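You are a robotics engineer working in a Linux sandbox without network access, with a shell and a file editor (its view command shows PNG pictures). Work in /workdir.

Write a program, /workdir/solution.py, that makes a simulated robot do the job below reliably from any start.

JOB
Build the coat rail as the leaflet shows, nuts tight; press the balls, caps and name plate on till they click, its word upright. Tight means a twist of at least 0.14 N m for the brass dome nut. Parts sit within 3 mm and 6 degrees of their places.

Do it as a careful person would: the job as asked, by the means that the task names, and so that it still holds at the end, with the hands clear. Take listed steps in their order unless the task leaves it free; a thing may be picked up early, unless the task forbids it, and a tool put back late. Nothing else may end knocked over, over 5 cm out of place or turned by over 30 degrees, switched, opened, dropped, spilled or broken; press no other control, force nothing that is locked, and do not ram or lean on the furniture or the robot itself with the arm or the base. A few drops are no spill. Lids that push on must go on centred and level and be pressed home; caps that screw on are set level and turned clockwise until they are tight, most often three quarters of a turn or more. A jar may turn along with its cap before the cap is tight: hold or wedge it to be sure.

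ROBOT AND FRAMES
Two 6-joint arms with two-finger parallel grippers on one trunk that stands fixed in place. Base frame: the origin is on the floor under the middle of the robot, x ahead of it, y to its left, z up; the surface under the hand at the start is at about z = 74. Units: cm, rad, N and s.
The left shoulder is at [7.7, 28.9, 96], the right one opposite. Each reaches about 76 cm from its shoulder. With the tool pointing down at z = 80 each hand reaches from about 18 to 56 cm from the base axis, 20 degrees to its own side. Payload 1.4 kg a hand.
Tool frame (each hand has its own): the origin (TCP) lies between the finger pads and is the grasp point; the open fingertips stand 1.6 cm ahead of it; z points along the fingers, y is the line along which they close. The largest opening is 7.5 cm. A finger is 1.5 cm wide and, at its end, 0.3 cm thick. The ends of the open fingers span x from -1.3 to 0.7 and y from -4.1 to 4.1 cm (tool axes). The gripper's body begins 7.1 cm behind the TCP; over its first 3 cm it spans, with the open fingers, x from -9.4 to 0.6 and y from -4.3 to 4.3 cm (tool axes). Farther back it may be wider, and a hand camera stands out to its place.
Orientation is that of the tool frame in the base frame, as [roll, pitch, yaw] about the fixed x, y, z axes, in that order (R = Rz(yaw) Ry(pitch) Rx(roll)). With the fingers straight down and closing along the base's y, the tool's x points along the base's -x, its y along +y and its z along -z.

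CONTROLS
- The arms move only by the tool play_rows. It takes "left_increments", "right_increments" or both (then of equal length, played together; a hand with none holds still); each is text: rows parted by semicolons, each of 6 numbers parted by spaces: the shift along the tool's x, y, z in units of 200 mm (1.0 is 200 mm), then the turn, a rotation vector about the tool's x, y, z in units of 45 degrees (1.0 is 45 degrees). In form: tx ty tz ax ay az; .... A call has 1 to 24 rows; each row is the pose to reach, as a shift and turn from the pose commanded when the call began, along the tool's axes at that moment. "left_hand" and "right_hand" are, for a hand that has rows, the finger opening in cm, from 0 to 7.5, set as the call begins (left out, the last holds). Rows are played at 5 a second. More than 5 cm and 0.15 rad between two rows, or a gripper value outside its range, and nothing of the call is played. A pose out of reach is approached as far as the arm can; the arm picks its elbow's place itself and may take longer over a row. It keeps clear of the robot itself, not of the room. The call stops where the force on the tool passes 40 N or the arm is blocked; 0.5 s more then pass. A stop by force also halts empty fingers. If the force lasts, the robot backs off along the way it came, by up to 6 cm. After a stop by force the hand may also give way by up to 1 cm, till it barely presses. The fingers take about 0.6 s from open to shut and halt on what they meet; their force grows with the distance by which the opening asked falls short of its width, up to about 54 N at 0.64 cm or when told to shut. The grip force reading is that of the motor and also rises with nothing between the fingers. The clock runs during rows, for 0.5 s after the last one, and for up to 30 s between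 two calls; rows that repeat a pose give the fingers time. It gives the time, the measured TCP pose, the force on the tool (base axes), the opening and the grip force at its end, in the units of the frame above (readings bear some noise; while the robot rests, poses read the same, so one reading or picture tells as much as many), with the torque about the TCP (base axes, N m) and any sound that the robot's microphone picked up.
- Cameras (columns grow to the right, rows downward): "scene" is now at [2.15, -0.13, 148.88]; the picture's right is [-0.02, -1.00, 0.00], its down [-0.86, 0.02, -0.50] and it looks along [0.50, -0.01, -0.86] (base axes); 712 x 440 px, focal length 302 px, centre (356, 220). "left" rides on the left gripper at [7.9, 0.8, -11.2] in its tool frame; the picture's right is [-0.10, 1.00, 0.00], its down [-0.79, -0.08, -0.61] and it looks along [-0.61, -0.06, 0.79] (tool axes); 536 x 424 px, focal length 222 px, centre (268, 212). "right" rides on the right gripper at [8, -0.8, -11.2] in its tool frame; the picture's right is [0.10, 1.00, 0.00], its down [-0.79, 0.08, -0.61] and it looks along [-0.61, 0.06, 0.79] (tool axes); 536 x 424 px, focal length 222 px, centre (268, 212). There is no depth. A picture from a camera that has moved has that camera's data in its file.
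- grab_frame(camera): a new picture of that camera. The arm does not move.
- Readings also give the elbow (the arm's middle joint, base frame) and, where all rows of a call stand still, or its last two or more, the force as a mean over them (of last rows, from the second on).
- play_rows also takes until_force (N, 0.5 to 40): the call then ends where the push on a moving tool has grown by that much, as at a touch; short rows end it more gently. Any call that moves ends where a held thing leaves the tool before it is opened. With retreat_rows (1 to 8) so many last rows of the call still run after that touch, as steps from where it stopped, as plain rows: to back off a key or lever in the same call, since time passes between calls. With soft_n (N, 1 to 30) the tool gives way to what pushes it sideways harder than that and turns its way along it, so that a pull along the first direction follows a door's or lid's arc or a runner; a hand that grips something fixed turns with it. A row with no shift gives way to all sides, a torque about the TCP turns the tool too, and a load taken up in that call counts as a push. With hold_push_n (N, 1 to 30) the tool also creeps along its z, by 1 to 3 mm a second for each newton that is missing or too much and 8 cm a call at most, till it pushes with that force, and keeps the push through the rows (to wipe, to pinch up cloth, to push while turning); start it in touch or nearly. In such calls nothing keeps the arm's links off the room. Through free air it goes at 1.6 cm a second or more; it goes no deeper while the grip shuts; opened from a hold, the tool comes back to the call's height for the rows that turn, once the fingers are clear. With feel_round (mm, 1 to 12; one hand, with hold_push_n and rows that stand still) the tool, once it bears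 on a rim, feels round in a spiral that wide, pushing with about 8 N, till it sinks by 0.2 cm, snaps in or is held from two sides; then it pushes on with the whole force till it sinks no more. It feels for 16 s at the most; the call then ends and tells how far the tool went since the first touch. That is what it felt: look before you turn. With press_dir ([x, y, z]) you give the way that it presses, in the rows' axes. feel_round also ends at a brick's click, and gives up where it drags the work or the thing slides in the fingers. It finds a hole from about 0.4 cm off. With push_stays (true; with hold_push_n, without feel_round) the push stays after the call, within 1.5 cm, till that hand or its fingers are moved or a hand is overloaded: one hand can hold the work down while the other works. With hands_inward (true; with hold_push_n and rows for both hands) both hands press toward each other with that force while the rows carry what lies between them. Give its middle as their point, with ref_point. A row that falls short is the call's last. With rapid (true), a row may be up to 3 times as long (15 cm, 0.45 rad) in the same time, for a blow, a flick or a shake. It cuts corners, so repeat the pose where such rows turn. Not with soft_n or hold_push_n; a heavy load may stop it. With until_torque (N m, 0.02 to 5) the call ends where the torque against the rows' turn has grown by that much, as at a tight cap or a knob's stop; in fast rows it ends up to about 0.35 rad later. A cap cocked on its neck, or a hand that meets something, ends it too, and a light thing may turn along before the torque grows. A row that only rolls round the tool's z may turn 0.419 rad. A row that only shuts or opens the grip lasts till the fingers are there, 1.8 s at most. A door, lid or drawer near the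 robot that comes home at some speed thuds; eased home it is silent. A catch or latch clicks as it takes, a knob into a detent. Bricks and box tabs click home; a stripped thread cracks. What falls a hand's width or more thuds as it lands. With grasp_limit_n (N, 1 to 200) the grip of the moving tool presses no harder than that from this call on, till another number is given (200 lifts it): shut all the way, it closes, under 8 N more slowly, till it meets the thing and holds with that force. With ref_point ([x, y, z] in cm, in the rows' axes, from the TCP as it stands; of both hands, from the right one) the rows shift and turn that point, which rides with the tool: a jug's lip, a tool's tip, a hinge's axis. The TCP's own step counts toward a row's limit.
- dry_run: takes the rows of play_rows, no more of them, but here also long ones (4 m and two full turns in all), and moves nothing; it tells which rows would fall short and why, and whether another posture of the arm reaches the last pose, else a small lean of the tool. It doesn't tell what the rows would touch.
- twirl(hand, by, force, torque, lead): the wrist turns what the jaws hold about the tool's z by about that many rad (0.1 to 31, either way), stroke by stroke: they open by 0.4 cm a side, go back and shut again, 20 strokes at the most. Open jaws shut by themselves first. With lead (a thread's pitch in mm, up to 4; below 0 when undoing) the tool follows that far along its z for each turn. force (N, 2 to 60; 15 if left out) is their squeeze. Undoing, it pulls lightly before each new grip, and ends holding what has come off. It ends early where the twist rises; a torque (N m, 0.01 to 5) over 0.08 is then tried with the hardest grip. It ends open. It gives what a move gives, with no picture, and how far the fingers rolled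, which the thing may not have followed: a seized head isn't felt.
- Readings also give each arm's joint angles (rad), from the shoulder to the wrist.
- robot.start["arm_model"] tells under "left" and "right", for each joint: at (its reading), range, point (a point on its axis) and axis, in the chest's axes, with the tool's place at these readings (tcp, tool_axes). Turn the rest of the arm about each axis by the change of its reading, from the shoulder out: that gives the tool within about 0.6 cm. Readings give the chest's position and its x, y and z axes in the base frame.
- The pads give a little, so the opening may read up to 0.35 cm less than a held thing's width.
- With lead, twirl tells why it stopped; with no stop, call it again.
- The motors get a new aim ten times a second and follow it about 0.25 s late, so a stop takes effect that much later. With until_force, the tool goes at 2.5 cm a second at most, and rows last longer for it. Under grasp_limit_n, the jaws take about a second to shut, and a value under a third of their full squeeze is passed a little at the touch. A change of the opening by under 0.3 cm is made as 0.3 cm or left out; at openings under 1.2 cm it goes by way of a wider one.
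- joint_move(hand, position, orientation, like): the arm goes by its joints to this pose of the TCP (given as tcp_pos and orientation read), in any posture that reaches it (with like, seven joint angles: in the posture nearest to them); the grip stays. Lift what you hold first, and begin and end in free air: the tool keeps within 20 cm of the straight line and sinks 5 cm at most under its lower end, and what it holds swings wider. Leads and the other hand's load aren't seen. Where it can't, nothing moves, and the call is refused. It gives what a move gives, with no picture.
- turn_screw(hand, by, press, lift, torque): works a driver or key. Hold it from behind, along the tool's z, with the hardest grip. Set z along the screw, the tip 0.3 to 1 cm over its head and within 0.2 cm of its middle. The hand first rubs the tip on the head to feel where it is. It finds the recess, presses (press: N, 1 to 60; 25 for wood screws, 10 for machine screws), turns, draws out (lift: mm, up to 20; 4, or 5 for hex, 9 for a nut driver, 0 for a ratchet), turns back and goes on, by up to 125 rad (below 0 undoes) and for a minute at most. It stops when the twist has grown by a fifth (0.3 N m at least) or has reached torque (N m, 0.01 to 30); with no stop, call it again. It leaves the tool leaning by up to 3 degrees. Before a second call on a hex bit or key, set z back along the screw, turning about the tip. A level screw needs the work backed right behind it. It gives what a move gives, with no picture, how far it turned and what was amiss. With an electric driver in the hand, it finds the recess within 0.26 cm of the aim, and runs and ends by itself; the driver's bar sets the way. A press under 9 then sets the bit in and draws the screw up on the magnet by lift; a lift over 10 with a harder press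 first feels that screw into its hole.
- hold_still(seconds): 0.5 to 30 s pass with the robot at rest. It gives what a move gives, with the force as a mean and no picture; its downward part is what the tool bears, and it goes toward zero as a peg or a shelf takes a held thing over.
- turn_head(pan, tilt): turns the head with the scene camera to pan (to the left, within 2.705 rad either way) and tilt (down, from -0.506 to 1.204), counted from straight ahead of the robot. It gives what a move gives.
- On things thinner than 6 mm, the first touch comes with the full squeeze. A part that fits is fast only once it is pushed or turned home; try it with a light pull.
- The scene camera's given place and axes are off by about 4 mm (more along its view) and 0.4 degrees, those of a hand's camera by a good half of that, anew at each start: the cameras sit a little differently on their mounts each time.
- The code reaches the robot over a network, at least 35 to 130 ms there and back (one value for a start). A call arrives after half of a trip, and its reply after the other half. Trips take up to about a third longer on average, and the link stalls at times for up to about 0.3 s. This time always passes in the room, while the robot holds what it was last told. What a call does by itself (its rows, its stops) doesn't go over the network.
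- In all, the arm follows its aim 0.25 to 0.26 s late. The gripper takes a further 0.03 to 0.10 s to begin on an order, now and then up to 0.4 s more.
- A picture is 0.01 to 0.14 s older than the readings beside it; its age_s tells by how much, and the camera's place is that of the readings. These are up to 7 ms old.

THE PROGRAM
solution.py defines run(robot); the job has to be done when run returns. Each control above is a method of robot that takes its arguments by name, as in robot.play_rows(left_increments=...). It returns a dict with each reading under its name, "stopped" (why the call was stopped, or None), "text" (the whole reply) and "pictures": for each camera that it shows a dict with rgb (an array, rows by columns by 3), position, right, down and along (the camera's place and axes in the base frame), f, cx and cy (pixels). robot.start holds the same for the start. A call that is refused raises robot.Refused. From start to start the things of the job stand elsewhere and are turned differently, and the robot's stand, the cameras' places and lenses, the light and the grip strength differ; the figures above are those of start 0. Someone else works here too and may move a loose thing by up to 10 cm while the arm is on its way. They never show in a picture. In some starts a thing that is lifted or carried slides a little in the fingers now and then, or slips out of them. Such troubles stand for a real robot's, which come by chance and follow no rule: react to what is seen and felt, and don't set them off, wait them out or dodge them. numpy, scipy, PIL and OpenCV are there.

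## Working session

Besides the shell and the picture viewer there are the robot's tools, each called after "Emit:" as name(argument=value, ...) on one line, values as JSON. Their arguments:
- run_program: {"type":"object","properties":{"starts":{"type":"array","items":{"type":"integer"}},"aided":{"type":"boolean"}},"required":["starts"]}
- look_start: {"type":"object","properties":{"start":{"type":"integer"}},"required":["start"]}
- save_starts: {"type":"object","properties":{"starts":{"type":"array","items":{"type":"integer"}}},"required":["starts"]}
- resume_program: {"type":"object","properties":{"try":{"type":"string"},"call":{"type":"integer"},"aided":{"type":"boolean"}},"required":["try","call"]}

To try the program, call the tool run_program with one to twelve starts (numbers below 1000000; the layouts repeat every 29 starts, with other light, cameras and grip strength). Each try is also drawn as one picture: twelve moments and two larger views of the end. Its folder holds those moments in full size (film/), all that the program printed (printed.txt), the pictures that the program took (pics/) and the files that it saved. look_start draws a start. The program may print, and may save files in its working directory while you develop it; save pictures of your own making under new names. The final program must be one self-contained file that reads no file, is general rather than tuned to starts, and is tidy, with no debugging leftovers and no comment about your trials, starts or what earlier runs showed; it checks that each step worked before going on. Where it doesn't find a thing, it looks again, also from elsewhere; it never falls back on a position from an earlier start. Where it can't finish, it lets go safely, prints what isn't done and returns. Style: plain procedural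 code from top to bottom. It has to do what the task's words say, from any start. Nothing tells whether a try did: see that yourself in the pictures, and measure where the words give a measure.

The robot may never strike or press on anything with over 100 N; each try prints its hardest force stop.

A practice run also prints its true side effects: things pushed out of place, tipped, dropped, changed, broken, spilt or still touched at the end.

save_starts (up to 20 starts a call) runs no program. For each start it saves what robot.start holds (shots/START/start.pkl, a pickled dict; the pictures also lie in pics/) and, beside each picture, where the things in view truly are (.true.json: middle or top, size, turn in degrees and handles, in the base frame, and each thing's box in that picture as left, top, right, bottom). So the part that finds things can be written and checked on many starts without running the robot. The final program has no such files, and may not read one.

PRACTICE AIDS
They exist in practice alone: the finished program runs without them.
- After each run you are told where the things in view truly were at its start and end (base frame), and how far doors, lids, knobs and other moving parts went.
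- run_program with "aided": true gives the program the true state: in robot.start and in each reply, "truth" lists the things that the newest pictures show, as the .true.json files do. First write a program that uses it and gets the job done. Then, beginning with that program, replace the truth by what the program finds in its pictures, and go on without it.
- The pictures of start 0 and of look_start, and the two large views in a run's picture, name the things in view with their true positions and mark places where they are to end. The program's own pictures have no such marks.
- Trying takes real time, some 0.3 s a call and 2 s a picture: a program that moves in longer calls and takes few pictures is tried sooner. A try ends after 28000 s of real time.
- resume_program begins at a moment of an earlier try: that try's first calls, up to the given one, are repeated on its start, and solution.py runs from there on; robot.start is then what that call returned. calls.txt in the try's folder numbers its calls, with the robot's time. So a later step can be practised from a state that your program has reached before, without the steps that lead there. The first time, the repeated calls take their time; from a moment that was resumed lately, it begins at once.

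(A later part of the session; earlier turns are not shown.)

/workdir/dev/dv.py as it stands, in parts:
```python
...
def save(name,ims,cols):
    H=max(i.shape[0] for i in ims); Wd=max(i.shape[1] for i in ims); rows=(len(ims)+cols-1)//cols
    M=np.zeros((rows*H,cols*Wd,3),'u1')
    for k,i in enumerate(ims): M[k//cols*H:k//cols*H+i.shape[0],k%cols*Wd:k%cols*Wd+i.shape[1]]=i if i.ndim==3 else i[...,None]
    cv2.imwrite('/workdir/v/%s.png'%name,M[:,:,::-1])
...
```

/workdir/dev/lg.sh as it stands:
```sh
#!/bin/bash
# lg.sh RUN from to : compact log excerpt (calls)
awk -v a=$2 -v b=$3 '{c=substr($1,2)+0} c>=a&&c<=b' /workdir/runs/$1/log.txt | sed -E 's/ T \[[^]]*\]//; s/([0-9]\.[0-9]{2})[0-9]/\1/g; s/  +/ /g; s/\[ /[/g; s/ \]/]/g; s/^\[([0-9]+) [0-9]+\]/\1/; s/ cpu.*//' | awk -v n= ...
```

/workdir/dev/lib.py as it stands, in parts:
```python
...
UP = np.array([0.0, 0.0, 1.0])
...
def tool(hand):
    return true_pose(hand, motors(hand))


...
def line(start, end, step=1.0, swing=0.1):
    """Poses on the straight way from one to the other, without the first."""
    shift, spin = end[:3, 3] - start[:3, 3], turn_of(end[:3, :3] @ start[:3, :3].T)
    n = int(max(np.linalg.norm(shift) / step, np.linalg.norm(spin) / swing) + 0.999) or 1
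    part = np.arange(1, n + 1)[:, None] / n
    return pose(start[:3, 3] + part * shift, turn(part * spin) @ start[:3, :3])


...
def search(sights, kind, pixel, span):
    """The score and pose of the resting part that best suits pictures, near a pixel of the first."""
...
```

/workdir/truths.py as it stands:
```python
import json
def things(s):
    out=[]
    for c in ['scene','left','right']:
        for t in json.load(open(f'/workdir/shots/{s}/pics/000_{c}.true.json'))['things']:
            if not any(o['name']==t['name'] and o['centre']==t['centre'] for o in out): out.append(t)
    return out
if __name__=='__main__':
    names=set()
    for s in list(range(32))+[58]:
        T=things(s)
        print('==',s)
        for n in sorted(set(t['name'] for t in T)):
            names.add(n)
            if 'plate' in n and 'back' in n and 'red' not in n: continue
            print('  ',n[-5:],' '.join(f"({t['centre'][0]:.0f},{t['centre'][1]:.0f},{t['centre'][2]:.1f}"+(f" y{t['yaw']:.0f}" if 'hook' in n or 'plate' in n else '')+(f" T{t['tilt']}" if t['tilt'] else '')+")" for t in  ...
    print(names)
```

Emit:
run_program(starts=[20,21,22,23,24,25,26,27,28,0], aided=true)

```text
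start 20: the program ran to its end; ended at 2699 s after 2064 calls; force stops 0; side effects: none; picture: runs/029_start20/film.png
truly, at the start (base frame, cm): red back plate middle [48.1, 15.3, 75.7], turned -80.0 degrees; swan neck hook middle [68.4, 43.3, 77.3], turned -66.0 degrees; yellow back plate middle [45.7, 29.1, 75.7], turned -80.0 degrees; swan neck hook middle [52.8, 47.3, 77.3], turned -81.0 degrees; green back plate middle [49.4, 8.4, 75.7], turned -80.0 degrees; swan neck hook middle [52.5, 40.8, 77.3], turned -89.0 degrees; blue back plate middle [46.9, 22.2, 75.7], turned -80.0 degrees; swan neck hook middle [45.2, 51.8, 77.3], turned -8.0 degrees; brass dome nut middle [47.7, -2.6, 74.9], turned 154.0 degrees; white ball middle [69.9, -34.2, 75.0], turned 80.0 degrees; brass dome nut middle [46.8, -31.2, 74.9], turned -100.0 degrees; white ball middle [57.3, -10.8, 75.0], turned 53.0 degrees; brass dome nut middle [43.2, -8.0, 74.9], turned 133.0 degrees; white ball middle [75.2, -15.7, 75.0], turned 144.0 degrees; brass dome nut middle [51.2, -33.8, 74.9], turned 0.0 degrees; white ball middle [51.2, -30.0, 75.0], turned -165.0 degrees
truly, at the end (base frame, cm): red back plate middle [64.7, 29.5, 76.8], turned -91.0 degrees; swan neck hook middle [63.2, 29.6, 80.3], turned -92.0 degrees; yellow back plate middle [64.7, 21.6, 76.8], turned -90.0 degrees; swan neck hook middle [63.2, 8.6, 80.3], turned -90.0 degrees; green back plate middle [64.6, 8.6, 76.8], turned -89.0 degrees; swan neck hook middle [63.2, 21.5, 80.3], turned -90.0 degrees; blue back plate middle [64.6, 0.5, 76.8], turned -92.0 degrees; swan neck hook middle [63.1, 0.5, 80.3], turned -90.0 degrees; brass dome nut middle [65.9, 29.5, 78.3], turned -178.0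 degrees; white ball middle [69.9, -34.2, 75.0], turned 80.0 degrees; brass dome nut middle [46.8, -31.2, 74.9], turned -100.0 degrees; white ball middle [77.5, 25.8, 75.1], turned 93.0 degrees; brass dome nut middle [65.9, 21.5, 78.3], turned 149.0 degrees; white ball middle [75.2, -15.7, 75.0], turned 144.0 degrees; brass dome nut middle [51.2, -33.8, 74.9], turned 0.0 degrees; white ball middle [61.6, 21.5, 84.0], turned -41.0 degrees
failed [('nut', 2), ('nut', 3), ('ball', 0), ('name', 0)]

start 21: the program ran to its end; ended at 2305 s after 1577 calls; force stops 0; side effects: none; picture: runs/029_start21/film.png
truly, at the start (base frame, cm): red back plate middle [34.6, 22.2, 75.7], turned -93.0 degrees; swan neck hook middle [50.1, 71.6, 77.3], turned 70.0 degrees; yellow back plate middle [35.4, 36.1, 75.7], turned -93.0 degrees; swan neck hook middle [76.5, 41.6, 77.3], turned -77.0 degrees; green back plate middle [34.2, 15.2, 75.7], turned -93.0 degrees; swan neck hook middle [41.5, 57.8, 77.3], turned 175.0 degrees; blue back plate middle [35.0, 29.1, 75.7], turned -93.0 degrees; swan neck hook middle [61.8, 64.0, 77.3], turned 1.0 degrees; brass dome nut middle [41.0, 12.6, 74.9], turned -51.0 degrees; white ball middle [60.7, -23.0, 75.0], turned -177.0 degrees; brass dome nut middle [49.1, -1.1, 75.0], turned -148.0 degrees; white ball middle [66.6, 0.0, 75.0], turned -42.0 degrees; brass dome nut middle [35.8, -18.6, 74.9], turned 107.0 degrees; white ball middle [56.4, -8.1, 76.0], turned -40.0 degrees; brass dome nut middle [44.7, 28.1, 74.9], turned 131.0 degrees; white ball middle [35.5, 0.2, 75.0], turned 125.0 degrees
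truly, at the end (base frame, cm): red back plate middle [54.6, 39.5, 76.8], turned -90.0 degrees; swan neck hook middle [53.2, 10.5, 80.3], turned -90.0 degrees; yellow back plate middle [54.7, 31.5, 76.8], turned -90.0 degrees; swan neck hook middle [53.1, 39.5, 80.3], turned -90.0 degrees; green back plate middle [54.6, 18.5, 76.8], turned -89.0 degrees; swan neck hook middle [53.2, 31.4, 80.3], turned -89.0 degrees; blue back plate middle [54.7, 10.5, 76.8], turned -91.0 degrees; swan neck hook middle [53.1, 18.5, 80.3], turned -90.0 degrees; brass dome nut middle [55.9, 31.5, 78.3], turned 27.0 degrees; white ball middle [51.5, 10.5, 84.0], turned -129.0 degrees; white ball middle [51.5, 39.5, 84.0], turned -53.0 degrees; white ball middle [51.5, 18.5, 84.0], turned -176.0 degrees; brass dome nut middle [55.9, 39.5, 78.3], turned -124.0 degrees; white ball middle [51.5, 31.4, 84.0], turned 178.0 degrees; copper cover cap middle [54.1, 5.8, 77.2], turned -29.0 degrees; copper cover cap middle [54.1, 44.2, 77.2], turned -81.0 degrees
failed []

start 22: the program ran to its end; ended at 2708 s after 1813 calls; force stops 0; side effects: none; picture: runs/029_start22/film.png
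truly, at the start (base frame, cm): red back plate middle [30.3, 15.9, 75.7], turned -86.0 degrees; swan neck hook middle [58.1, 37.5, 77.3], turned -115.0 degrees; yellow back plate middle [29.4, 29.8, 75.7], turned -86.0 degrees; swan neck hook middle [43.3, 45.4, 77.3], turned -47.0 degrees; green back plate middle [30.8, 8.9, 75.7], turned -86.0 degrees; swan neck hook middle [30.6, 40.0, 77.3], turned -135.0 degrees; blue back plate middle [29.9, 22.9, 75.7], turned -86.0 degrees; swan neck hook middle [56.0, 50.8, 77.3], turned -73.0 degrees; brass dome nut middle [31.3, -31.0, 74.9], turned -105.0 degrees; white ball middle [70.7, -27.6, 75.0], turned 134.0 degrees; brass dome nut middle [41.7, -14.8, 74.9], turned -29.0 degrees; white ball middle [36.7, -6.3, 75.0], turned 41.0 degrees; brass dome nut middle [46.9, -29.3, 76.1], turned -139.0 degrees; white ball middle [48.0, -15.2, 75.0], turned 81.0 degrees; brass dome nut middle [63.1, -16.5, 74.9], turned 98.0 degrees; white ball middle [57.8, -11.8, 75.0], turned 47.0 degrees
truly, at the end (base frame, cm): red back plate middle [49.6, 24.5, 76.8], turned -89.0 degrees; swan neck hook middle [48.2, 24.5, 80.3], turned -89.0 degrees; yellow back plate middle [49.7, 16.5, 76.8], turned -90.0 degrees; swan neck hook middle [48.1, 16.5, 80.3], turned -87.0 degrees; green back plate middle [49.7, 3.5, 76.8], turned -90.0 degrees; swan neck hook middle [48.1, 3.5, 80.3], turned -89.0 degrees; blue back plate middle [49.6, -4.4, 76.8], turned -91.0 degrees; swan neck hook middle [48.2, -4.4, 80.3], turned -91.0 degrees; brass dome nut middle [50.8, -4.5, 78.3], turned 56.0 degrees; white ball middle [46.5, 3.5, 84.0], turned -84.0 degrees; brass dome nut middle [50.9, 24.5, 78.3], turned 133.0 degrees; white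 ball middle [46.6, 24.5, 84.0], turned 131.0 degrees; brass dome nut middle [50.9, 3.5, 78.3], turned -27.0 degrees; white ball middle [46.5, 16.4, 84.0], turned 73.0 degrees; white ball middle [51.5, 19.2, 77.7], turned 147.0 degrees; copper cover cap middle [49.0, -9.2, 77.2], turned -111.0 degrees
failed [('ball', 3)]

start 23: the program ran to its end; ended at 2258 s after 1401 calls; force stops 0; side effects: none; picture: runs/029_start23/film.png
truly, at the start (base frame, cm): red back plate middle [32.8, 24.6, 75.7], turned -88.0 degrees; swan neck hook middle [46.5, 55.4, 77.3], turned -159.0 degrees; yellow back plate middle [32.3, 38.6, 75.7], turned -88.0 degrees; swan neck hook middle [56.6, 61.6, 77.3], turned 72.0 degrees; green back plate middle [33.1, 17.6, 75.7], turned -88.0 degrees; swan neck hook middle [32.5, 50.8, 77.3], turned -142.0 degrees; blue back plate middle [32.6, 31.6, 75.7], turned -88.0 degrees; swan neck hook middle [59.2, 42.0, 77.3], turned -30.0 degrees; brass dome nut middle [34.1, -2.8, 74.8], turned 9.0 degrees; white ball middle [27.0, -14.1, 75.0], turned -62.0 degrees; brass dome nut middle [35.6, 13.8, 76.3], turned -176.0 degrees; white ball middle [37.4, 1.9, 75.0], turned -121.0 degrees; brass dome nut middle [46.6, -10.6, 75.7], turned 26.0 degrees; white ball middle [61.0, 0.7, 75.0], turned -107.0 degrees; brass dome nut middle [49.2, -23.5, 74.9], turned -134.0 degrees; white ball middle [63.2, -4.5, 75.0], turned 41.0 degrees
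truly, at the end (base frame, cm): 
failed [('hook', 3)]

start 24: the program ran to its end; ended at 2448 s after 1577 calls; force stops 0; side effects: none; picture: runs/029_start24/film.png
truly, at the start (base frame, cm): red back plate middle [27.0, 24.9, 75.7], turned -97.0 degrees; swan neck hook middle [54.5, 36.4, 77.3], turned 176.0 degrees; yellow back plate middle [28.7, 38.8, 75.7], turned -97.0 degrees; swan neck hook middle [23.9, 53.7, 77.3], turned -174.0 degrees; green back plate middle [26.2, 17.9, 75.7], turned -97.0 degrees; swan neck hook middle [47.3, 52.9, 77.3], turned -99.0 degrees; blue back plate middle [27.9, 31.8, 75.7], turned -97.0 degrees; swan neck hook middle [43.6, 63.0, 77.3], turned -75.0 degrees; brass dome nut middle [28.4, -3.8, 74.9], turned 127.0 degrees; white ball middle [58.1, -15.2, 75.0], turned 27.0 degrees; brass dome nut middle [20.7, 6.7, 74.9], turned 8.0 degrees; white ball middle [46.8, -29.3, 75.0], turned -67.0 degrees; brass dome nut middle [26.7, -20.3, 74.9], turned -78.0 degrees; white ball middle [30.4, 23.0, 76.9], turned -143.0 degrees; brass dome nut middle [24.7, 23.0, 76.6], turned 180.0 degrees; white ball middle [54.6, -9.4, 75.0], turned 89.0 degrees
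truly, at the end (base frame, cm): red back plate middle [44.6, 34.6, 76.8], turned -89.0 degrees; swan neck hook middle [43.2, 34.5, 80.3], turned -87.0 degrees; yellow back plate middle [44.6, 26.5, 76.8], turned -90.0 degrees; swan neck hook middle [43.1, 13.6, 80.3], turned -89.0 degrees; green back plate middle [44.6, 13.5, 76.8], turned -90.0 degrees; swan neck hook middle [43.1, 26.5, 80.3], turned -90.0 degrees; blue back plate middle [44.6, 5.5, 76.8], turned 89.0 degrees; swan neck hook middle [43.1, 5.5, 80.3], turned -90.0 degrees; brass dome nut middle [45.8, 34.5, 78.3], turned -52.0 degrees; white ball middle [41.5, 13.5, 84.0], turned 16.0 degrees; brass dome nut middle [45.8, 13.5, 78.3], turned 126.0 degrees; white ball middle [41.5, 5.5, 84.0], turned 54.0 degrees; brass dome nut middle [45.8, 26.5, 78.3], turned 154.0 degrees; white ball middle [41.5, 34.4, 84.0], turned -123.0 degrees; brass dome nut middle [45.8, 5.5, 78.3], turned -32.0 degrees; white ball middle [41.5, 26.5, 84.0], turned 69.0 degrees
failed []

start 25: the program ran to its end; ended at 2811 s after 2034 calls; force stops 0; side effects: none; picture: runs/029_start25/film.png
truly, at the start (base frame, cm): red back plate middle [37.2, 28.7, 75.7], turned -96.0 degrees; yellow back plate middle [38.8, 42.6, 75.7], turned -97.0 degrees; swan neck hook middle [73.7, 54.5, 77.3], turned -44.0 degrees; green back plate middle [36.4, 21.7, 75.7], turned -97.0 degrees; swan neck hook middle [44.3, 54.7, 77.3], turned 62.0 degrees; blue back plate middle [38.0, 35.6, 75.7], turned -97.0 degrees; swan neck hook middle [61.4, 47.2, 77.3], turned -87.0 degrees; brass dome nut middle [39.5, 28.0, 76.7], turned 69.0 degrees; white ball middle [56.8, -4.9, 75.0], turned -95.0 degrees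; brass dome nut middle [43.9, -29.5, 74.8], turned -45.0 degrees; white ball middle [32.2, 8.6, 75.0], turned 121.0 degrees; brass dome nut middle [55.7, -30.8, 74.9], turned 6.0 degrees; white ball middle [33.5, -15.0, 75.0], turned 90.0 degrees; brass dome nut middle [68.4, -13.6, 74.9], turned 30.0 degrees; white ball middle [45.9, -4.7, 75.0], turned 5.0 degrees; copper cover cap middle [52.3, -24.0, 76.3], turned -97.0 degrees
truly, at the end (base frame, cm): red back plate middle [54.6, 34.5, 76.8], turned -89.0 degrees; swan neck hook middle [53.1, 5.4, 80.3], turned -87.0 degrees; yellow back plate middle [54.6, 26.4, 76.8], turned -90.0 degrees; swan neck hook middle [53.2, 13.4, 80.3], turned -89.0 degrees; green back plate middle [54.7, 13.4, 76.8], turned -90.0 degrees; swan neck hook middle [53.1, 26.4, 80.3], turned -88.0 degrees; blue back plate middle [54.6, 5.4, 76.8], turned -90.0 degrees; swan neck hook middle [53.1, 34.4, 80.3], turned -89.0 degrees; brass dome nut middle [55.9, 34.5, 78.3], turned 32.0 degrees; white ball middle [51.6, 13.4, 84.0], turned -125.0 degrees; white ball middle [51.5, 34.4, 84.0], turned -179.0 degrees; brass dome nut middle [55.9, 13.5, 78.3], turned 167.0 degrees; white ball middle [51.5, 5.3, 84.0], turned 159.0 degrees; brass dome nut middle [55.9, 26.5, 78.3], turned -58.0 degrees; white ball middle [51.5, 26.4, 84.0], turned 75.0 degrees; copper cover cap middle [54.0, 0.8, 77.2], turned 42.0 degrees
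failed []

start 26: the program ran to its end; ended at 2334 s after 1572 calls; force stops 0; side effects: none; picture: runs/029_start26/film.png
truly, at the start (base frame, cm): red back plate middle [30.3, 13.1, 75.7], turned -92.0 degrees; swan neck hook middle [37.1, 45.2, 77.3], turned -124.0 degrees; yellow back plate middle [30.8, 27.1, 75.7], turned -92.0 degrees; swan neck hook middle [56.6, 20.7, 77.3], turned -15.0 degrees; green back plate middle [30.0, 6.1, 75.7], turned -92.0 degrees; swan neck hook middle [56.2, 37.0, 77.3], turned -52.0 degrees; blue back plate middle [30.5, 20.1, 75.7], turned -92.0 degrees; swan neck hook middle [56.5, 46.6, 77.3], turned 124.0 degrees; brass dome nut middle [48.0, -32.3, 75.7], turned -91.0 degrees; white ball middle [56.6, 0.9, 75.0], turned 135.0 degrees; brass dome nut middle [32.9, -7.5, 74.9], turned 25.0 degrees; white ball middle [56.2, -30.4, 75.0], turned -144.0 degrees; brass dome nut middle [40.6, -25.5, 76.1], turned -2.0 degrees; white ball middle [28.2, -16.7, 75.0], turned 79.0 degrees; brass dome nut middle [43.2, -14.8, 74.9], turned 161.0 degrees; white ball middle [27.0, -3.3, 75.0], turned 67.0 degrees
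truly, at the end (base frame, cm): red back plate middle [44.6, 24.5, 76.8], turned -90.0 degrees; swan neck hook middle [43.1, 3.4, 80.3], turned -90.0 degrees; yellow back plate middle [44.6, 16.4, 76.8], turned -90.0 degrees; swan neck hook middle [43.1, 24.5, 80.3], turned -90.0 degrees; green back plate middle [44.7, 3.4, 76.8], turned -90.0 degrees; swan neck hook middle [43.2, 16.4, 80.3], turned -89.0 degrees; blue back plate middle [44.6, -4.6, 76.8], turned -90.0 degrees; swan neck hook middle [43.1, -4.6, 80.3], turned -90.0 degrees; brass dome nut middle [45.8, -4.6, 78.3], turned 77.0 degrees; white ball middle [41.5, 24.5, 84.0], turned 125.0 degrees; brass dome nut middle [45.9, 24.4, 78.3], turned -128.0 degrees; white ball middle [41.5, 3.5, 84.0], turned -134.0 degrees; brass dome nut middle [45.9, 3.4, 78.3], turned 144.0 degrees; white ball middle [41.5, -4.6, 84.0], turned -44.0 degrees; brass dome nut middle [45.9, 16.4, 78.3], turned 13.0 degrees; white ball middle [41.6, 16.4, 84.0], turned -163.0 degrees
failed []

start 27: the program ran to its end; ended at 3155 s after 2361 calls; force stops 0; side effects: none; picture: runs/029_start27/film.png
truly, at the start (base frame, cm): red back plate middle [39.4, 1.1, 75.7], turned -95.0 degrees; swan neck hook middle [35.8, 36.7, 77.3], turned -159.0 degrees; yellow back plate middle [40.6, 15.1, 75.7], turned -95.0 degrees; swan neck hook middle [69.8, 31.7, 77.3], turned 148.0 degrees; green back plate middle [38.9, -5.9, 75.7], turned -95.0 degrees; swan neck hook middle [58.9, 57.3, 77.3], turned -129.0 degrees; blue back plate middle [40.0, 8.1, 75.7], turned -95.0 degrees; swan neck hook middle [54.5, 46.3, 77.3], turned 29.0 degrees; brass dome nut middle [48.1, -37.5, 74.9], turned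 33.0 degrees; white ball middle [50.8, -14.7, 75.0], turned 168.0 degrees; brass dome nut middle [58.8, -29.7, 76.1], turned 79.0 degrees; white ball middle [56.4, -24.6, 75.9], turned 83.0 degrees; brass dome nut middle [39.5, -34.6, 75.2], turned 147.0 degrees; brass dome nut middle [31.5, 3.1, 74.9], turned 1.0 degrees; white ball middle [62.5, -7.4, 75.0], turned 69.0 degrees; copper cover cap middle [54.3, -31.1, 76.3], turned -90.0 degrees
truly, at the end (base frame, cm): red back plate middle [54.7, 24.5, 76.8], turned -90.0 degrees; swan neck hook middle [53.1, 16.5, 80.3], turned -89.0 degrees; yellow back plate middle [54.7, 16.5, 76.8], turned -90.0 degrees; swan neck hook middle [53.1, 24.5, 80.3], turned -89.0 degrees; green back plate middle [54.7, 3.5, 76.8], turned -90.0 degrees; swan neck hook middle [53.1, -4.5, 80.3], turned -88.0 degrees; blue back plate middle [54.7, -4.5, 76.8], turned -89.0 degrees; swan neck hook middle [53.2, 3.5, 80.3], turned -90.0 degrees; brass dome nut middle [55.8, -4.5, 78.3], turned 5.0 degrees; white ball middle [51.5, 16.5, 84.0], turned 84.0 degrees; brass dome nut middle [55.9, 16.5, 78.3], turned -123.0 degrees; white ball middle [51.6, 3.5, 84.0], turned -65.0 degrees; brass dome nut middle [55.9, 3.5, 78.3], turned -147.0 degrees; white ball middle [51.5, -4.6, 84.0], turned -59.0 degrees; brass dome nut middle [55.9, 24.5, 78.3], turned 178.0 degrees; white ball middle [51.5, 24.4, 84.0], turned 69.0 degrees
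failed []

start 28: the program ran to its end; ended at 2367 s after 1496 calls; force stops 0; side effects: none; picture: runs/029_start28/film.png
truly, at the start (base frame, cm): red back plate middle [24.9, 5.7, 75.7], turned -89.0 degrees; swan neck hook middle [52.8, 55.3, 77.3], turned 7.0 degrees; yellow back plate middle [24.8, 19.7, 75.7], turned -89.0 degrees; swan neck hook middle [25.0, 32.3, 77.3], turned -119.0 degrees; green back plate middle [25.0, -1.3, 75.7], turned -89.0 degrees; swan neck hook middle [34.9, 42.3, 77.3], turned 27.0 degrees; blue back plate middle [24.9, 12.7, 75.7], turned -89.0 degrees; swan neck hook middle [42.3, 52.6, 77.3], turned 134.0 degrees; brass dome nut middle [35.1, 10.5, 74.9], turned -67.0 degrees; white ball middle [30.5, -15.5, 75.0], turned -16.0 degrees; brass dome nut middle [38.0, -17.7, 75.7], turned -128.0 degrees; white ball middle [54.5, -20.7, 75.0], turned 58.0 degrees; brass dome nut middle [54.5, -14.6, 74.9], turned 24.0 degrees; white ball middle [24.2, -12.4, 75.1], turned -5.0 degrees; brass dome nut middle [59.7, -18.0, 74.9], turned -101.0 degrees; white ball middle [35.0, -37.8, 75.0], turned 52.0 degrees
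truly, at the end (base frame, cm): red back plate middle [44.6, 24.5, 76.8], turned -90.0 degrees; swan neck hook middle [43.1, 3.4, 80.3], turned -89.0 degrees; yellow back plate middle [44.7, 16.4, 76.8], turned -90.0 degrees; swan neck hook middle [43.2, 16.4, 80.3], turned -89.0 degrees; green back plate middle [44.6, 3.4, 76.8], turned -90.0 degrees; swan neck hook middle [43.2, 24.5, 80.3], turned -89.0 degrees; blue back plate middle [44.6, -4.5, 76.8], turned -91.0 degrees; swan neck hook middle [45.6, 49.7, 74.8], turned -40.0 degrees; brass dome nut middle [45.8, 24.4, 78.3], turned 113.0 degrees; white ball middle [41.6, 16.4, 84.0], turned 64.0 degrees; brass dome nut middle [45.8, 3.4, 78.3], turned -134.0 degrees; white ball middle [41.5, 3.4, 84.0], turned -164.0 degrees; brass dome nut middle [45.8, 16.4, 78.3], turned -73.0 degrees; white ball middle [41.6, 24.4, 84.0], turned 78.0 degrees; brass dome nut middle [59.7, -18.0, 74.9], turned -101.0 degrees; white ball middle [35.0, -37.8, 75.0], turned 52.0 degrees
failed [('hook', 3)]

start 0: the program ran to its end; ended at 4330 s after 3209 calls; force stops 0; side effects: none; picture: runs/029_start0/film.png
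truly, at the start (base frame, cm): red back plate middle [40.7, 13.0, 75.7], turned -90.0 degrees; swan neck hook middle [48.6, 45.2, 77.3], turned 95.0 degrees; yellow back plate middle [40.7, 26.9, 75.7], turned -90.0 degrees; swan neck hook middle [66.1, 22.2, 77.3], turned -37.0 degrees; green back plate middle [40.7, 5.9, 75.7], turned -90.0 degrees; swan neck hook middle [47.9, 52.4, 77.3], turned 115.0 degrees; blue back plate middle [40.7, 19.9, 75.7], turned -90.0 degrees; swan neck hook middle [38.1, 47.3, 77.3], turned -8.0 degrees; brass dome nut middle [35.5, 3.9, 75.1], turned 83.0 degrees; white ball middle [55.3, -29.9, 75.9], turned 141.0 degrees; brass dome nut middle [38.0, -23.7, 74.9], turned -32.0 degrees; white ball middle [41.4, -37.6, 75.0], turned -2.0 degrees; brass dome nut middle [64.5, -8.5, 74.9], turned -35.0 degrees; white ball middle [45.9, 8.2, 75.1], turned -93.0 degrees; brass dome nut middle [40.3, 9.9, 75.6], turned 142.0 degrees; white ball middle [67.4, -16.5, 75.0], turned -115.0 degrees
truly, at the end (base frame, cm): red back plate middle [54.6, 24.5, 76.8], turned -90.0 degrees; swan neck hook middle [53.1, 16.5, 80.3], turned -92.0 degrees; yellow back plate middle [54.7, 16.5, 76.8], turned -90.0 degrees; swan neck hook middle [53.2, 24.4, 80.3], turned -90.0 degrees; green back plate middle [54.7, 3.5, 76.8], turned -90.0 degrees; swan neck hook middle [53.1, -4.6, 80.3], turned -89.0 degrees; blue back plate middle [54.7, -4.5, 76.8], turned -90.0 degrees; swan neck hook middle [53.1, 3.5, 80.3], turned -91.0 degrees; brass dome nut middle [55.8, 24.5, 78.3], turned 59.0 degrees; white ball middle [51.5, 3.5, 84.0], turned 130.0 degrees; brass dome nut middle [55.8, -4.5, 78.3], turned -93.0 degrees; white ball middle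 [51.5, -4.6, 84.0], turned -163.0 degrees; brass dome nut middle [55.8, 16.5, 78.3], turned 169.0 degrees; white ball middle [51.5, 24.4, 84.0], turned -145.0 degrees; brass dome nut middle [55.8, 3.5, 78.3], turned -179.0 degrees; white ball middle [51.5, 16.6, 84.0], turned -74.0 degrees
failed []
```

View /workdir/runs/029_start26/film.png

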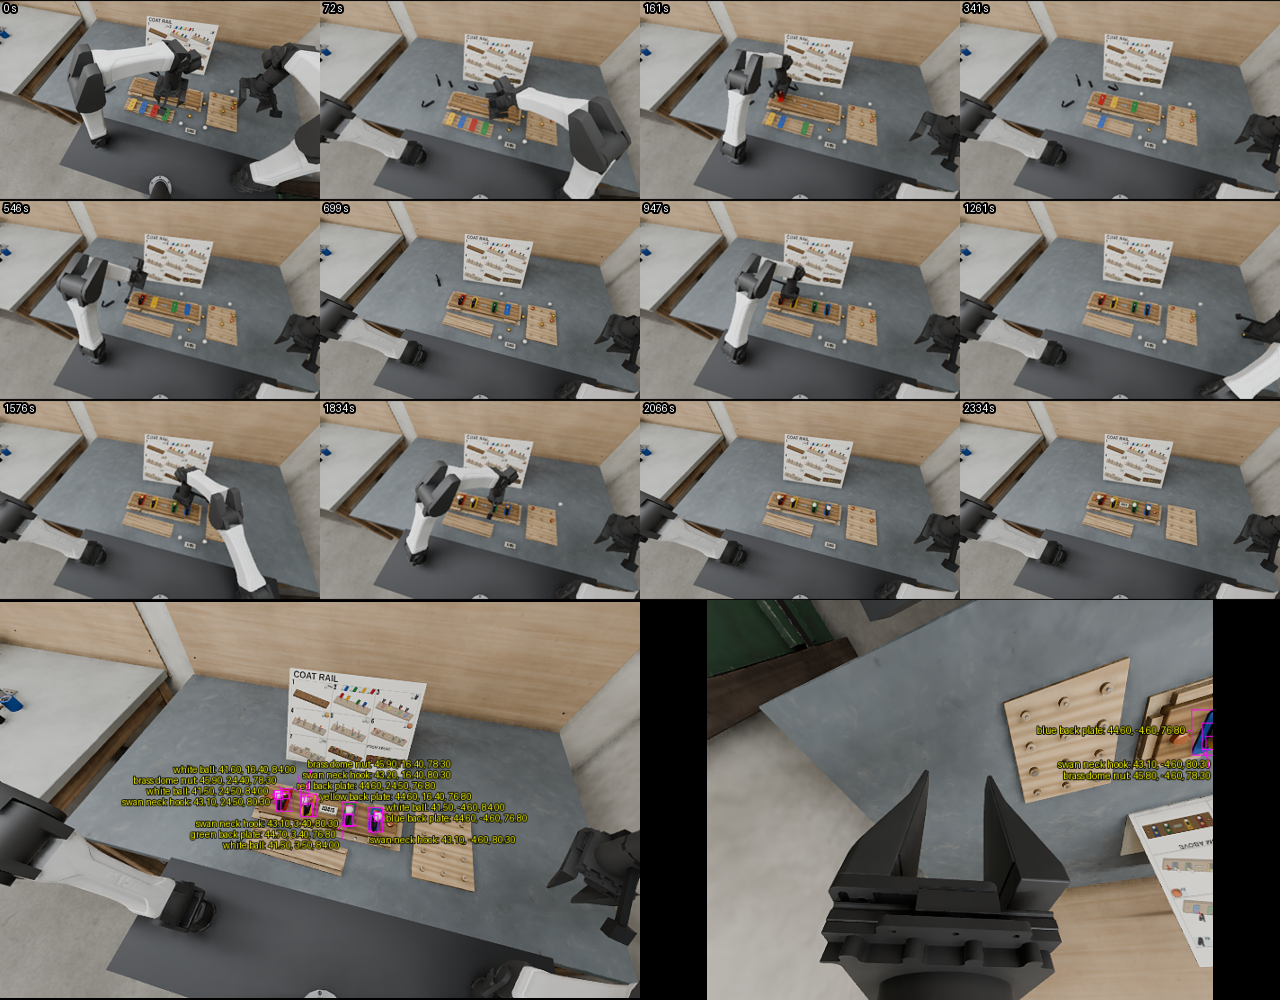

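```bash
cd /workdir/dev
cat > tr.sh <<'EOF'
#!/bin/bash
# tr.sh RUNPREFIX : troubles per start
for d in /workdir/runs/$1_start*; do echo "== $(basename $d) $(grep END $d/log.txt | sed 's/END//') hovers $(grep -c 'CHECKPOINT hover' $d/log.txt) snaps $(grep -c 'heard: snap' $d/log.txt)"
grep -E "TROUBLE|GAVE UP|CHECK FAILED|ASIDE|Traceback|heard: [^s]|left the tool" $d/log.txt | sed -E 's/^\[([0-9]+) [0-9]+\]/\1/; s/ +>> play_rows.*left the tool.*/ LEFT/; s/ +>> .*(heard: [a-z ]*).*/ \1/; s/TROUBLE //; s/  +/ /g' | cut -c1-70 | tr '\n' ';'; echo; done
EOF
chmod +x tr.sh; ./tr.sh 029; grep Mem /tmp/mem.log | awk '{print $3}' | tr '\n' ' '; grep load /tmp/mem.log | awk '{print $(NF-1)}' | tr '\n' ' '
```

```text
== 029_start0 [3209 4330]  cpu 180 real 7688 hovers 29 snaps 7
884 a nut cannot be turned upright;1303 a nut cannot be turned upright;2162 a ball does not go on;2423 LEFT;2423 the arm was stopped on its way;2451 LEFT;2451 the arm was stopped on its way;2546 a cap does not snap in;2743 a cap does not snap in;2896 a cap does not snap in;3035 a cap does not snap in;
== 029_start20 [2064 2699]  cpu 132 real 4631 hovers 20 snaps 3
447 a plate does not go on;1133 a nut cannot be gripped;1142 a nut cannot be gripped;1151 a nut cannot be gripped;1161 a nut cannot be gripped;1170 a nut cannot be gripped;1179 a nut cannot be gripped;1180 GAVE UP nut 2 a nut cannot be gripped;1188 a nut cannot be gripped;1197 a nut cannot be gripped;1206 a nut cannot be gripped;1215 a nut cannot be gripped;1224 a nut cannot be gripped;1233 a nut cannot be gripped;1234 GAVE UP nut 3 a nut cannot be gripped;1332 a ball does not snap in;1341 a ball is not where it was seen;1588 a ball does not snap in;1598 a ball cannot be gripped;1609 a ball cannot be gripped;1619 a ball cannot be gripped;1620 GAVE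 UP ball 0 a ball cannot be gripped;1631 a ball cannot be gripped;1643 a ball cannot be gripped;1768 there is no room to put a cap down;1769 in recover there is no room to put a cap down;1946 a cap does not snap in;2004 a name cannot be gripped;2015 a name cannot be gripped;2027 a name cannot be gripped;2038 a name cannot be gripped;2049 a name cannot be gripped;2061 a name cannot be gripped;2062 GAVE UP name 0 a name cannot be gripped;
== 029_start21 [1577 2305]  cpu 115 real 3927 hovers 19 snaps 7
1135 a ball has moved;
== 029_start22 [1813 2708]  cpu 150 real 4493 hovers 20 snaps 6
1160 a ball does not snap in;1170 a ball is not where it was seen;1182 a ball has moved;1193 a ball has moved;1287 heard: thud;1332 a ball has moved;1341 a ball is not where it was seen;1459 a ball is not where it was seen;1472 ASIDE name [ 37.187 -39.956 74.5 ];1498 a ball is not where it was seen;1514 the fingers missed a ball;1523 a ball is not where it was seen;1532 a ball is not where it was seen;1590 no loose ball is to be seen;1591 GAVE UP ball 3 no loose ball is to be seen;1720 a name is not where it was seen;
== 029_start23 [1401 2257]  cpu 174 real 3407 hovers 16 snaps 6
438 LEFT;443 the hook has slipped;452 a hook cannot be gripped;461 a hook cannot be gripped;470 a hook cannot be gripped;479 a hook cannot be gripped;488 a hook cannot be gripped;489 GAVE UP hook 3 a hook cannot be gripped;774 a nut cannot be turned upright;783 a nut is not where it was seen;808 LEFT;809 the nut has slipped;818 a nut is not where it was seen;1159 LEFT;1159 the arm was stopped on its way;
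== 029_start24 [1577 2448]  cpu 118 real 4247 hovers 21 snaps 7
80 ASIDE nut [24.838 22.622 76.749];115 ASIDE ball [30.536 22.627 77.103];729 a nut cannot be gripped;828 a nut cannot be gripped;963 LEFT;963 the arm was stopped on its way;
== 029_start25 [2034 2811]  cpu 110 real 5022 hovers 24 snaps 7
75 ASIDE nut [39.465 27.733 76.764];652 a nut is not where it was seen;801 LEFT;801 the arm was stopped on its way;1678 a name does not snap in;1752 a name does not snap in;1832 a name does not snap in;1908 a name does not snap in;1948 a name does not snap in;
== 029_start26 [1572 2334]  cpu 102 real 4098 hovers 23 snaps 7
1248 a ball does not go on;
== 029_start27 [2361 3155]  cpu 133 real 5793 hovers 28 snaps 7
307 a plate does not go on;1433 a ball does not snap in;1442 a ball is not where it was seen;1599 a ball does not snap in;1851 a ball does not go on;
== 029_start28 [1496 2367]  cpu 188 real 3552 hovers 18 snaps 6
559 there is no room to put a hook down;560 in recover there is no room to put a hook down;597 a hook cannot be gripped;676 a hook cannot be gripped;753 a hook cannot be gripped;762 a hook cannot be gripped;771 a hook cannot be gripped;780 a hook cannot be gripped;789 a hook cannot be gripped;798 a hook cannot be gripped;799 GAVE UP hook 3 a hook cannot be gripped;
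387 1441 1481 1492 1499 1512 1533 1554 1548 1579 1573 1579 1495 1382 1174 994 737 715 593 598 470 458 461 451 451 446 314 0.11, 1.53, 0.98, 0.76, 0.71, 0.59, 0.42, 0.32, 0.32, 0.23, 0.34, 0.43, 0.39, 0.30, 0.32, 0.24, 0.28, 0.17, 0.16, 0.07, 0.10, 0.06, 0.07, 0.09, 0.10, 0.04, 0.04, 
```

```bash
cd /workdir/dev; cat > t30.py <<'EOF'
import re,glob,sys,numpy as np
for f in sorted(glob.glob('../runs/%s_start*/log.txt'%sys.argv[1])):
    kind=None; seq=[]; hd=''
    def flush(why):
        global seq
        if seq and kind in sys.argv[2].split(','):
            w=[s for s in seq if s[0]=='work']; p=[s for s in seq if s[0]=='push']
            first=[s for s in w if s[3]>4][:1]
            i=[k for k,s in enumerate(seq) if s[0]=='push']
            last=seq[i[0]-1] if i else w[-1]
            c=lambda s:'%.2f@%.0f(%.2f %.2f)'%(s[2][2],s[3],s[2][0],s[2][1])
            if len(w)>int(sys.argv[3]) or (kind in('ball','cap','name') and not why):
                print(f.split('start')[1].split('/')[0],kind,seq[0][1],hd,'n',len(w),c(first[0]) if first else '-', 'pre',c(last),'end '+c(p[-1]) if p else '', why)
        seq=[]
    snap=False
    for l in open(f):
        m=re.search(r'CHECKPOINT hover (\w+)',l)
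        if m: flush('SNAP' if snap else ''); kind=m.group(1); snap=False; hd=lasth
        m=re.search(r'hover \[.*yaw (\S+) pitch (\S+)',l)
        if m: lasth='y%s/p%s'%m.groups()
        if 'snap' in l and 'heard' in l: snap=True
        if 'CHECKPOINT done' in l or 'TROUBLE' in l: flush('SNAP' if snap else '')
        m=re.search(r'^\[(\d+) \d+\]\s+(work|push)[^\[]*\[([^\]]*)\] F \[([^\]]*)\]',l)
        if m: seq.append((m.group(2),m.group(1),[float(a) for a in m.group(3).split()],float(m.group(4).split()[2])))
EOF
python3 t30.py 029 plate,hook,ball,cap,name 25 | sort -k2,2 -s
```

```text
0 ball 1930 y-0/p40 n 31 0.59@6(0.05 -0.16) pre 0.03@4(-0.21 0.15) end -0.27@15(-0.14 -0.00) SNAP
0 ball 2008 y0/p30 n 43 0.80@4(0.07 -0.03) pre 0.68@6(0.13 0.02)  
0 ball 2063 y-0/p30 n 42 0.79@6(0.05 -0.10) pre 0.70@7(0.07 -0.00)  
0 ball 2117 y0/p30 n 45 0.78@5(-0.07 -0.02) pre 0.66@8(0.14 0.05)  
0 ball 2202 y0/p30 n 42 0.72@8(-0.01 0.13) pre 0.62@8(0.16 0.04)  
0 ball 2256 y-0/p30 n 43 0.73@7(0.01 -0.04) pre 0.62@10(-0.02 -0.04)  
0 ball 2319 y0/p30 n 42 0.73@6(-0.10 0.04) pre 0.15@6(-0.33 0.19) end -0.35@23(-0.30 -0.08) SNAP
20 ball 1275 y-0/p50 n 38 0.96@6(-0.03 0.07) pre 0.31@11(-0.11 0.22) end -0.17@16(-0.40 0.04) 
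20 ball 1415 y-0/p31 n 34 1.60@23(0.36 -0.08) pre 2.15@6(0.15 0.11)  
20 ball 1477 y0/p32 n 38 1.38@8(0.40 -0.26) pre 1.06@6(0.04 -0.10)  
20 ball 1535 y0/p30 n 44 1.28@5(0.02 0.03) pre -0.36@5(-0.83 0.35) end -1.55@11(-1.73 0.36) 
22 ball 1134 y60/p40 n 7 -0.00@8(0.00 -0.03) pre -0.00@8(0.00 -0.03) end -0.63@24(-0.08 -0.00) 
22 ball 1241 y60/p42 n 32 1.64@18(0.22 0.30) pre 2.03@8(-0.04 0.09)  
25 ball 1293 y40/p40 n 53 0.65@4(0.37 0.23) pre 0.43@9(0.23 0.27)  
26 ball 1106 y0/p20 n 40 0.79@7(0.05 0.03) pre 0.80@5(0.20 0.20)  
26 ball 1158 y-0/p20 n 40 0.78@8(0.06 -0.03) pre 0.75@8(0.21 0.17)  
26 ball 1210 y0/p20 n 38 0.74@7(0.01 0.10) pre 0.76@5(0.18 0.19)  
27 ball 1407 y60/p50 n 7 -0.06@6(-0.07 0.16) pre -0.06@6(-0.07 0.16) end -0.58@17(-0.14 0.10) 
27 ball 1491 y60/p51 n 32 1.84@11(0.28 0.03) pre 2.13@10(-0.28 -0.10)  
27 ball 1551 y60/p50 n 29 0.52@5(0.37 0.74) pre 0.36@8(-0.09 0.32) end -0.44@16(0.34 1.07) 
27 ball 1699 y-20/p10 n 43 0.64@6(-0.06 0.13) pre 0.58@5(0.01 0.14)  
27 ball 1754 y-20/p10 n 42 0.60@6(-0.06 -0.04) pre 0.55@3(-0.00 0.07)  
27 ball 1808 y-20/p10 n 43 0.63@7(-0.08 0.02) pre 0.59@3(-0.01 0.07)  
0 cap 2486 y-50/p30 n 41 0.70@8(0.02 -0.12) pre 0.61@10(0.14 -0.16) end -0.98@28(0.53 -0.64) 
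0 cap 2682 y90/p40 n 41 0.36@7(-0.23 0.28) pre 0.39@6(-0.08 0.39) end -0.93@28(-0.50 0.76) 
0 cap 2836 y90/p40 n 40 0.53@5(-0.10 0.02) pre 0.52@4(-0.01 0.29) end -0.65@25(-0.13 1.05) 
0 cap 2975 y81/p30 n 42 0.49@5(-0.11 0.13) pre 0.41@4(0.01 0.32) end -1.00@31(-0.32 0.43) 
20 cap 1921 y30/p40 n 6 0.00@5(-0.00 -0.08) pre 0.00@5(-0.00 -0.08) end -0.71@25(-0.14 -0.20) 
20 hook 570 y0/p50 n 26 0.96@7(0.09 0.00) pre 0.21@5(-0.01 0.09)  
20 hook 766 y-0/p51 n 27 1.00@6(0.15 -0.12) pre 0.15@5(0.10 -0.11)  
24 hook 504 y-0/p0 n 26 1.06@4(0.04 0.08) pre -0.09@5(-0.13 0.16)  
0 name 3147 y-90/p20 n 43 0.30@5(0.08 -0.04) pre 0.28@6(-0.05 -0.23) end -0.55@25(-0.23 0.01) SNAP
23 name 1358 y-90/p19 n 31 0.25@4(-0.02 -0.10) pre 0.09@5(0.03 -0.10) end -0.25@12(-0.09 -0.03) SNAP
24 name 1518 y90/p19 n 44 0.21@10(-0.07 0.06) pre 0.19@1(-0.13 0.15) end -0.33@19(-0.08 -0.04) SNAP
25 name 1622 y90/p20 n 39 0.43@8(0.03 0.07) pre 0.43@5(0.13 0.26) end -0.70@36(-0.34 0.09) 
25 name 1718 y-91/p16 n 20 0.40@5(0.05 -0.05) pre 0.07@6(0.33 0.03) end -1.01@31(-0.07 0.14) 
25 name 1787 y-90/p18 n 31 0.33@6(-0.07 0.01) pre 0.05@6(0.33 -0.13) end -1.03@31(-0.09 0.05) 
25 name 1865 y-90/p18 n 30 0.43@5(-0.10 -0.00) pre 0.04@6(0.36 0.06) end -0.91@30(0.07 0.12) 
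25 name 1930 y-90/p18 n 4 0.17@5(-0.01 0.17) pre 0.14@7(-0.02 0.13) end -0.96@31(-0.30 0.10) 
25 name 1991 y-90/p18 n 27 0.41@5(-0.06 -0.06) pre 0.09@6(0.09 0.22) end -0.71@20(-0.14 0.19) SNAP
0 plate 228 y0/p30 n 46 1.39@5(0.11 0.24) pre 1.17@7(0.22 0.18)  
20 plate 277 y0/p50 n 51 1.57@4(0.80 -0.24) pre 1.42@8(0.75 0.14)  
20 plate 340 y0/p49 n 48 1.69@4(0.53 -0.27) pre 1.53@8(0.54 0.14)  
20 plate 400 y0/p47 n 47 1.52@6(0.73 -0.39) pre 1.42@7(0.66 0.10)  
20 plate 490 y-0/p50 n 40 1.63@4(-0.06 0.01) pre 0.09@4(-0.17 -0.06)  
24 plate 345 y-0/p10 n 41 1.59@5(0.07 -0.03) pre 1.52@7(0.12 0.14)  
24 plate 398 y-0/p10 n 44 1.54@6(0.11 -0.04) pre 0.64@1(0.16 0.17)  
26 plate 287 y-0/p20 n 39 1.63@5(0.10 -0.02) pre 1.52@6(0.25 0.07)  
27 plate 163 y0/p11 n 42 1.67@6(0.09 0.01) pre 1.60@5(0.12 0.12)  
27 plate 217 y0/p11 n 39 1.72@4(0.04 -0.09) pre 1.66@3(0.09 0.13)  
27 plate 268 y-0/p11 n 39 1.68@6(0.09 0.05) pre 1.58@6(0.09 0.08)  
28 plate 365 y-0/p20 n 41 1.53@4(0.04 -0.01) pre 1.51@4(0.23 0.04)  
28 plate 418 y-0/p19 n 42 1.69@5(0.10 -0.03) pre 1.51@6(0.22 0.06)  
```

```bash
cd /workdir/dev; cat > t31.py <<'EOF'
import re,sys,numpy as np,cv2
from dv import save
ims=[]
for a in sys.argv[1:]:
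    run,c0,c1=a.split(':'); im=np.full((240,240,3),255,'u1'); P=lambda x,y:(int(120-y*150),int(120-x*150))
    for r in(.25,.5,.75): cv2.circle(im,(120,120),int(r*150),(200,200,200))
    last=None; k=-1; cols=[(200,0,0),(0,150,0),(0,0,220),(200,120,0),(150,0,150),(0,150,150),(0,0,0)]
    for l in open('../runs/%s/log.txt'%run):
        m=re.search(r'^\[(\d+) \d+\]\s+work (\d+) (\S+) \[([^\]]*)\] F \[([^\]]*)\]',l)
        if m and int(c0)<=int(m.group(1))<=int(c1):
            p=[float(x) for x in m.group(4).split()]
            if m.group(2)=='0' and m.group(3)=='0.20': k+=1; last=None; z0=p[2]
            if last: cv2.line(im,P(*last[:2]),P(*p[:2]),cols[k%7],1,cv2.LINE_AA)
            if last and int(m.group(2)) and last[2]-p[2]>.2: cv2.circle(im,P(*p[:2]),5,cols[k%7],2)
            last=p
    cv2.putText(im,a[4:],(2,12),0,.4,(0,0,0)); ims.append(im)
save('a',ims,5)
EOF
python3 t31.py 029_start26:1106:1330 029_start0:2008:2380 029_start27:1699:1950 029_start27:163:380 029_start28:365:500 029_start24:345:450 029_start26:287:380 029_start20:277:540 029_start25:1622:2020 029_start0:2486:3100; ./lg.sh 029_start26 1106 1147 1 | cut -c1-70 | awk 'NR%2'
```

```text
1106 work 0 0.20 [0.01 0.04 0.90] F [-2.4 0.1 0.8] gap 2.00
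1108 work 0 0.60 [0.04 0.03 0.78] F [0.4 -0.2 7.4] gap 2.00
1110 work 2 0.52 [0.05 0.05 0.83] F [-0.6 -1. 3.9] gap 2.00
1112 work 3 0.57 [0.02 0.02 0.82] F [0.7 -1.3 4.7] gap 2.00
1114 work 5 0.57 [0.06 0.05 0.78] F [-2. 0.9 4.7] gap 2.00
1116 work 6 0.70 [0.02 0.01 0.78] F [-2.2 2.4 5.2] gap 2.00
1118 work 8 0.70 [-0.07 -0.12 0.77] F [-1.8 1.9 7.4] gap 2.00
1120 work 10 0.54 [-0.09 -0.13 0.81] F [-1.6 1.1 6.2] gap 2.00
1122 work 12 0.54 [0.04 0.07 0.81] F [-0.7 -0.5 5.4] gap 2.00
1124 work 14 0.54 [0.06 0.09 0.79] F [-2.7 0.4 5.2] gap 2.00
1126 work 16 0.54 [-0.04 -0.10 0.8] F [-3.1 1.8 6.3] gap 2.00
1128 work 18 0.54 [-0.08 -0.16 0.81] F [0.1 -0.5 8.] gap 2.00
1130 work 20 0.46 [0.01 0.04 0.81] F [0.3 -1.2 6.1] gap 2.00
1132 work 22 0.46 [0.14 0.14 0.81] F [-3. -0.1 1.4] gap 2.00
1134 work 23 0.59 [0.16 0.16 0.78] F [-3.5 0.9 4.] gap 2.00
1136 work 24 0.64 [0.13 0.09 0.74] F [-4.2 2.8 8.3] gap 2.00
1138 work 26 0.56 [-0.00 -0.10 0.80] F [0.1 0.6 7.2] gap 2.00
1140 work 28 0.48 [-0.03 -0.11 0.84] F [0.5 -0.4 4.2] gap 2.00
1142 work 30 0.48 [0.12 0.14 0.84] F [-0.1 -1.5 5.8] gap 2.00
1144 work 31 0.61 [0.21 0.22 0.82] F [-2.3 -1.5 4.3] gap 2.00
```

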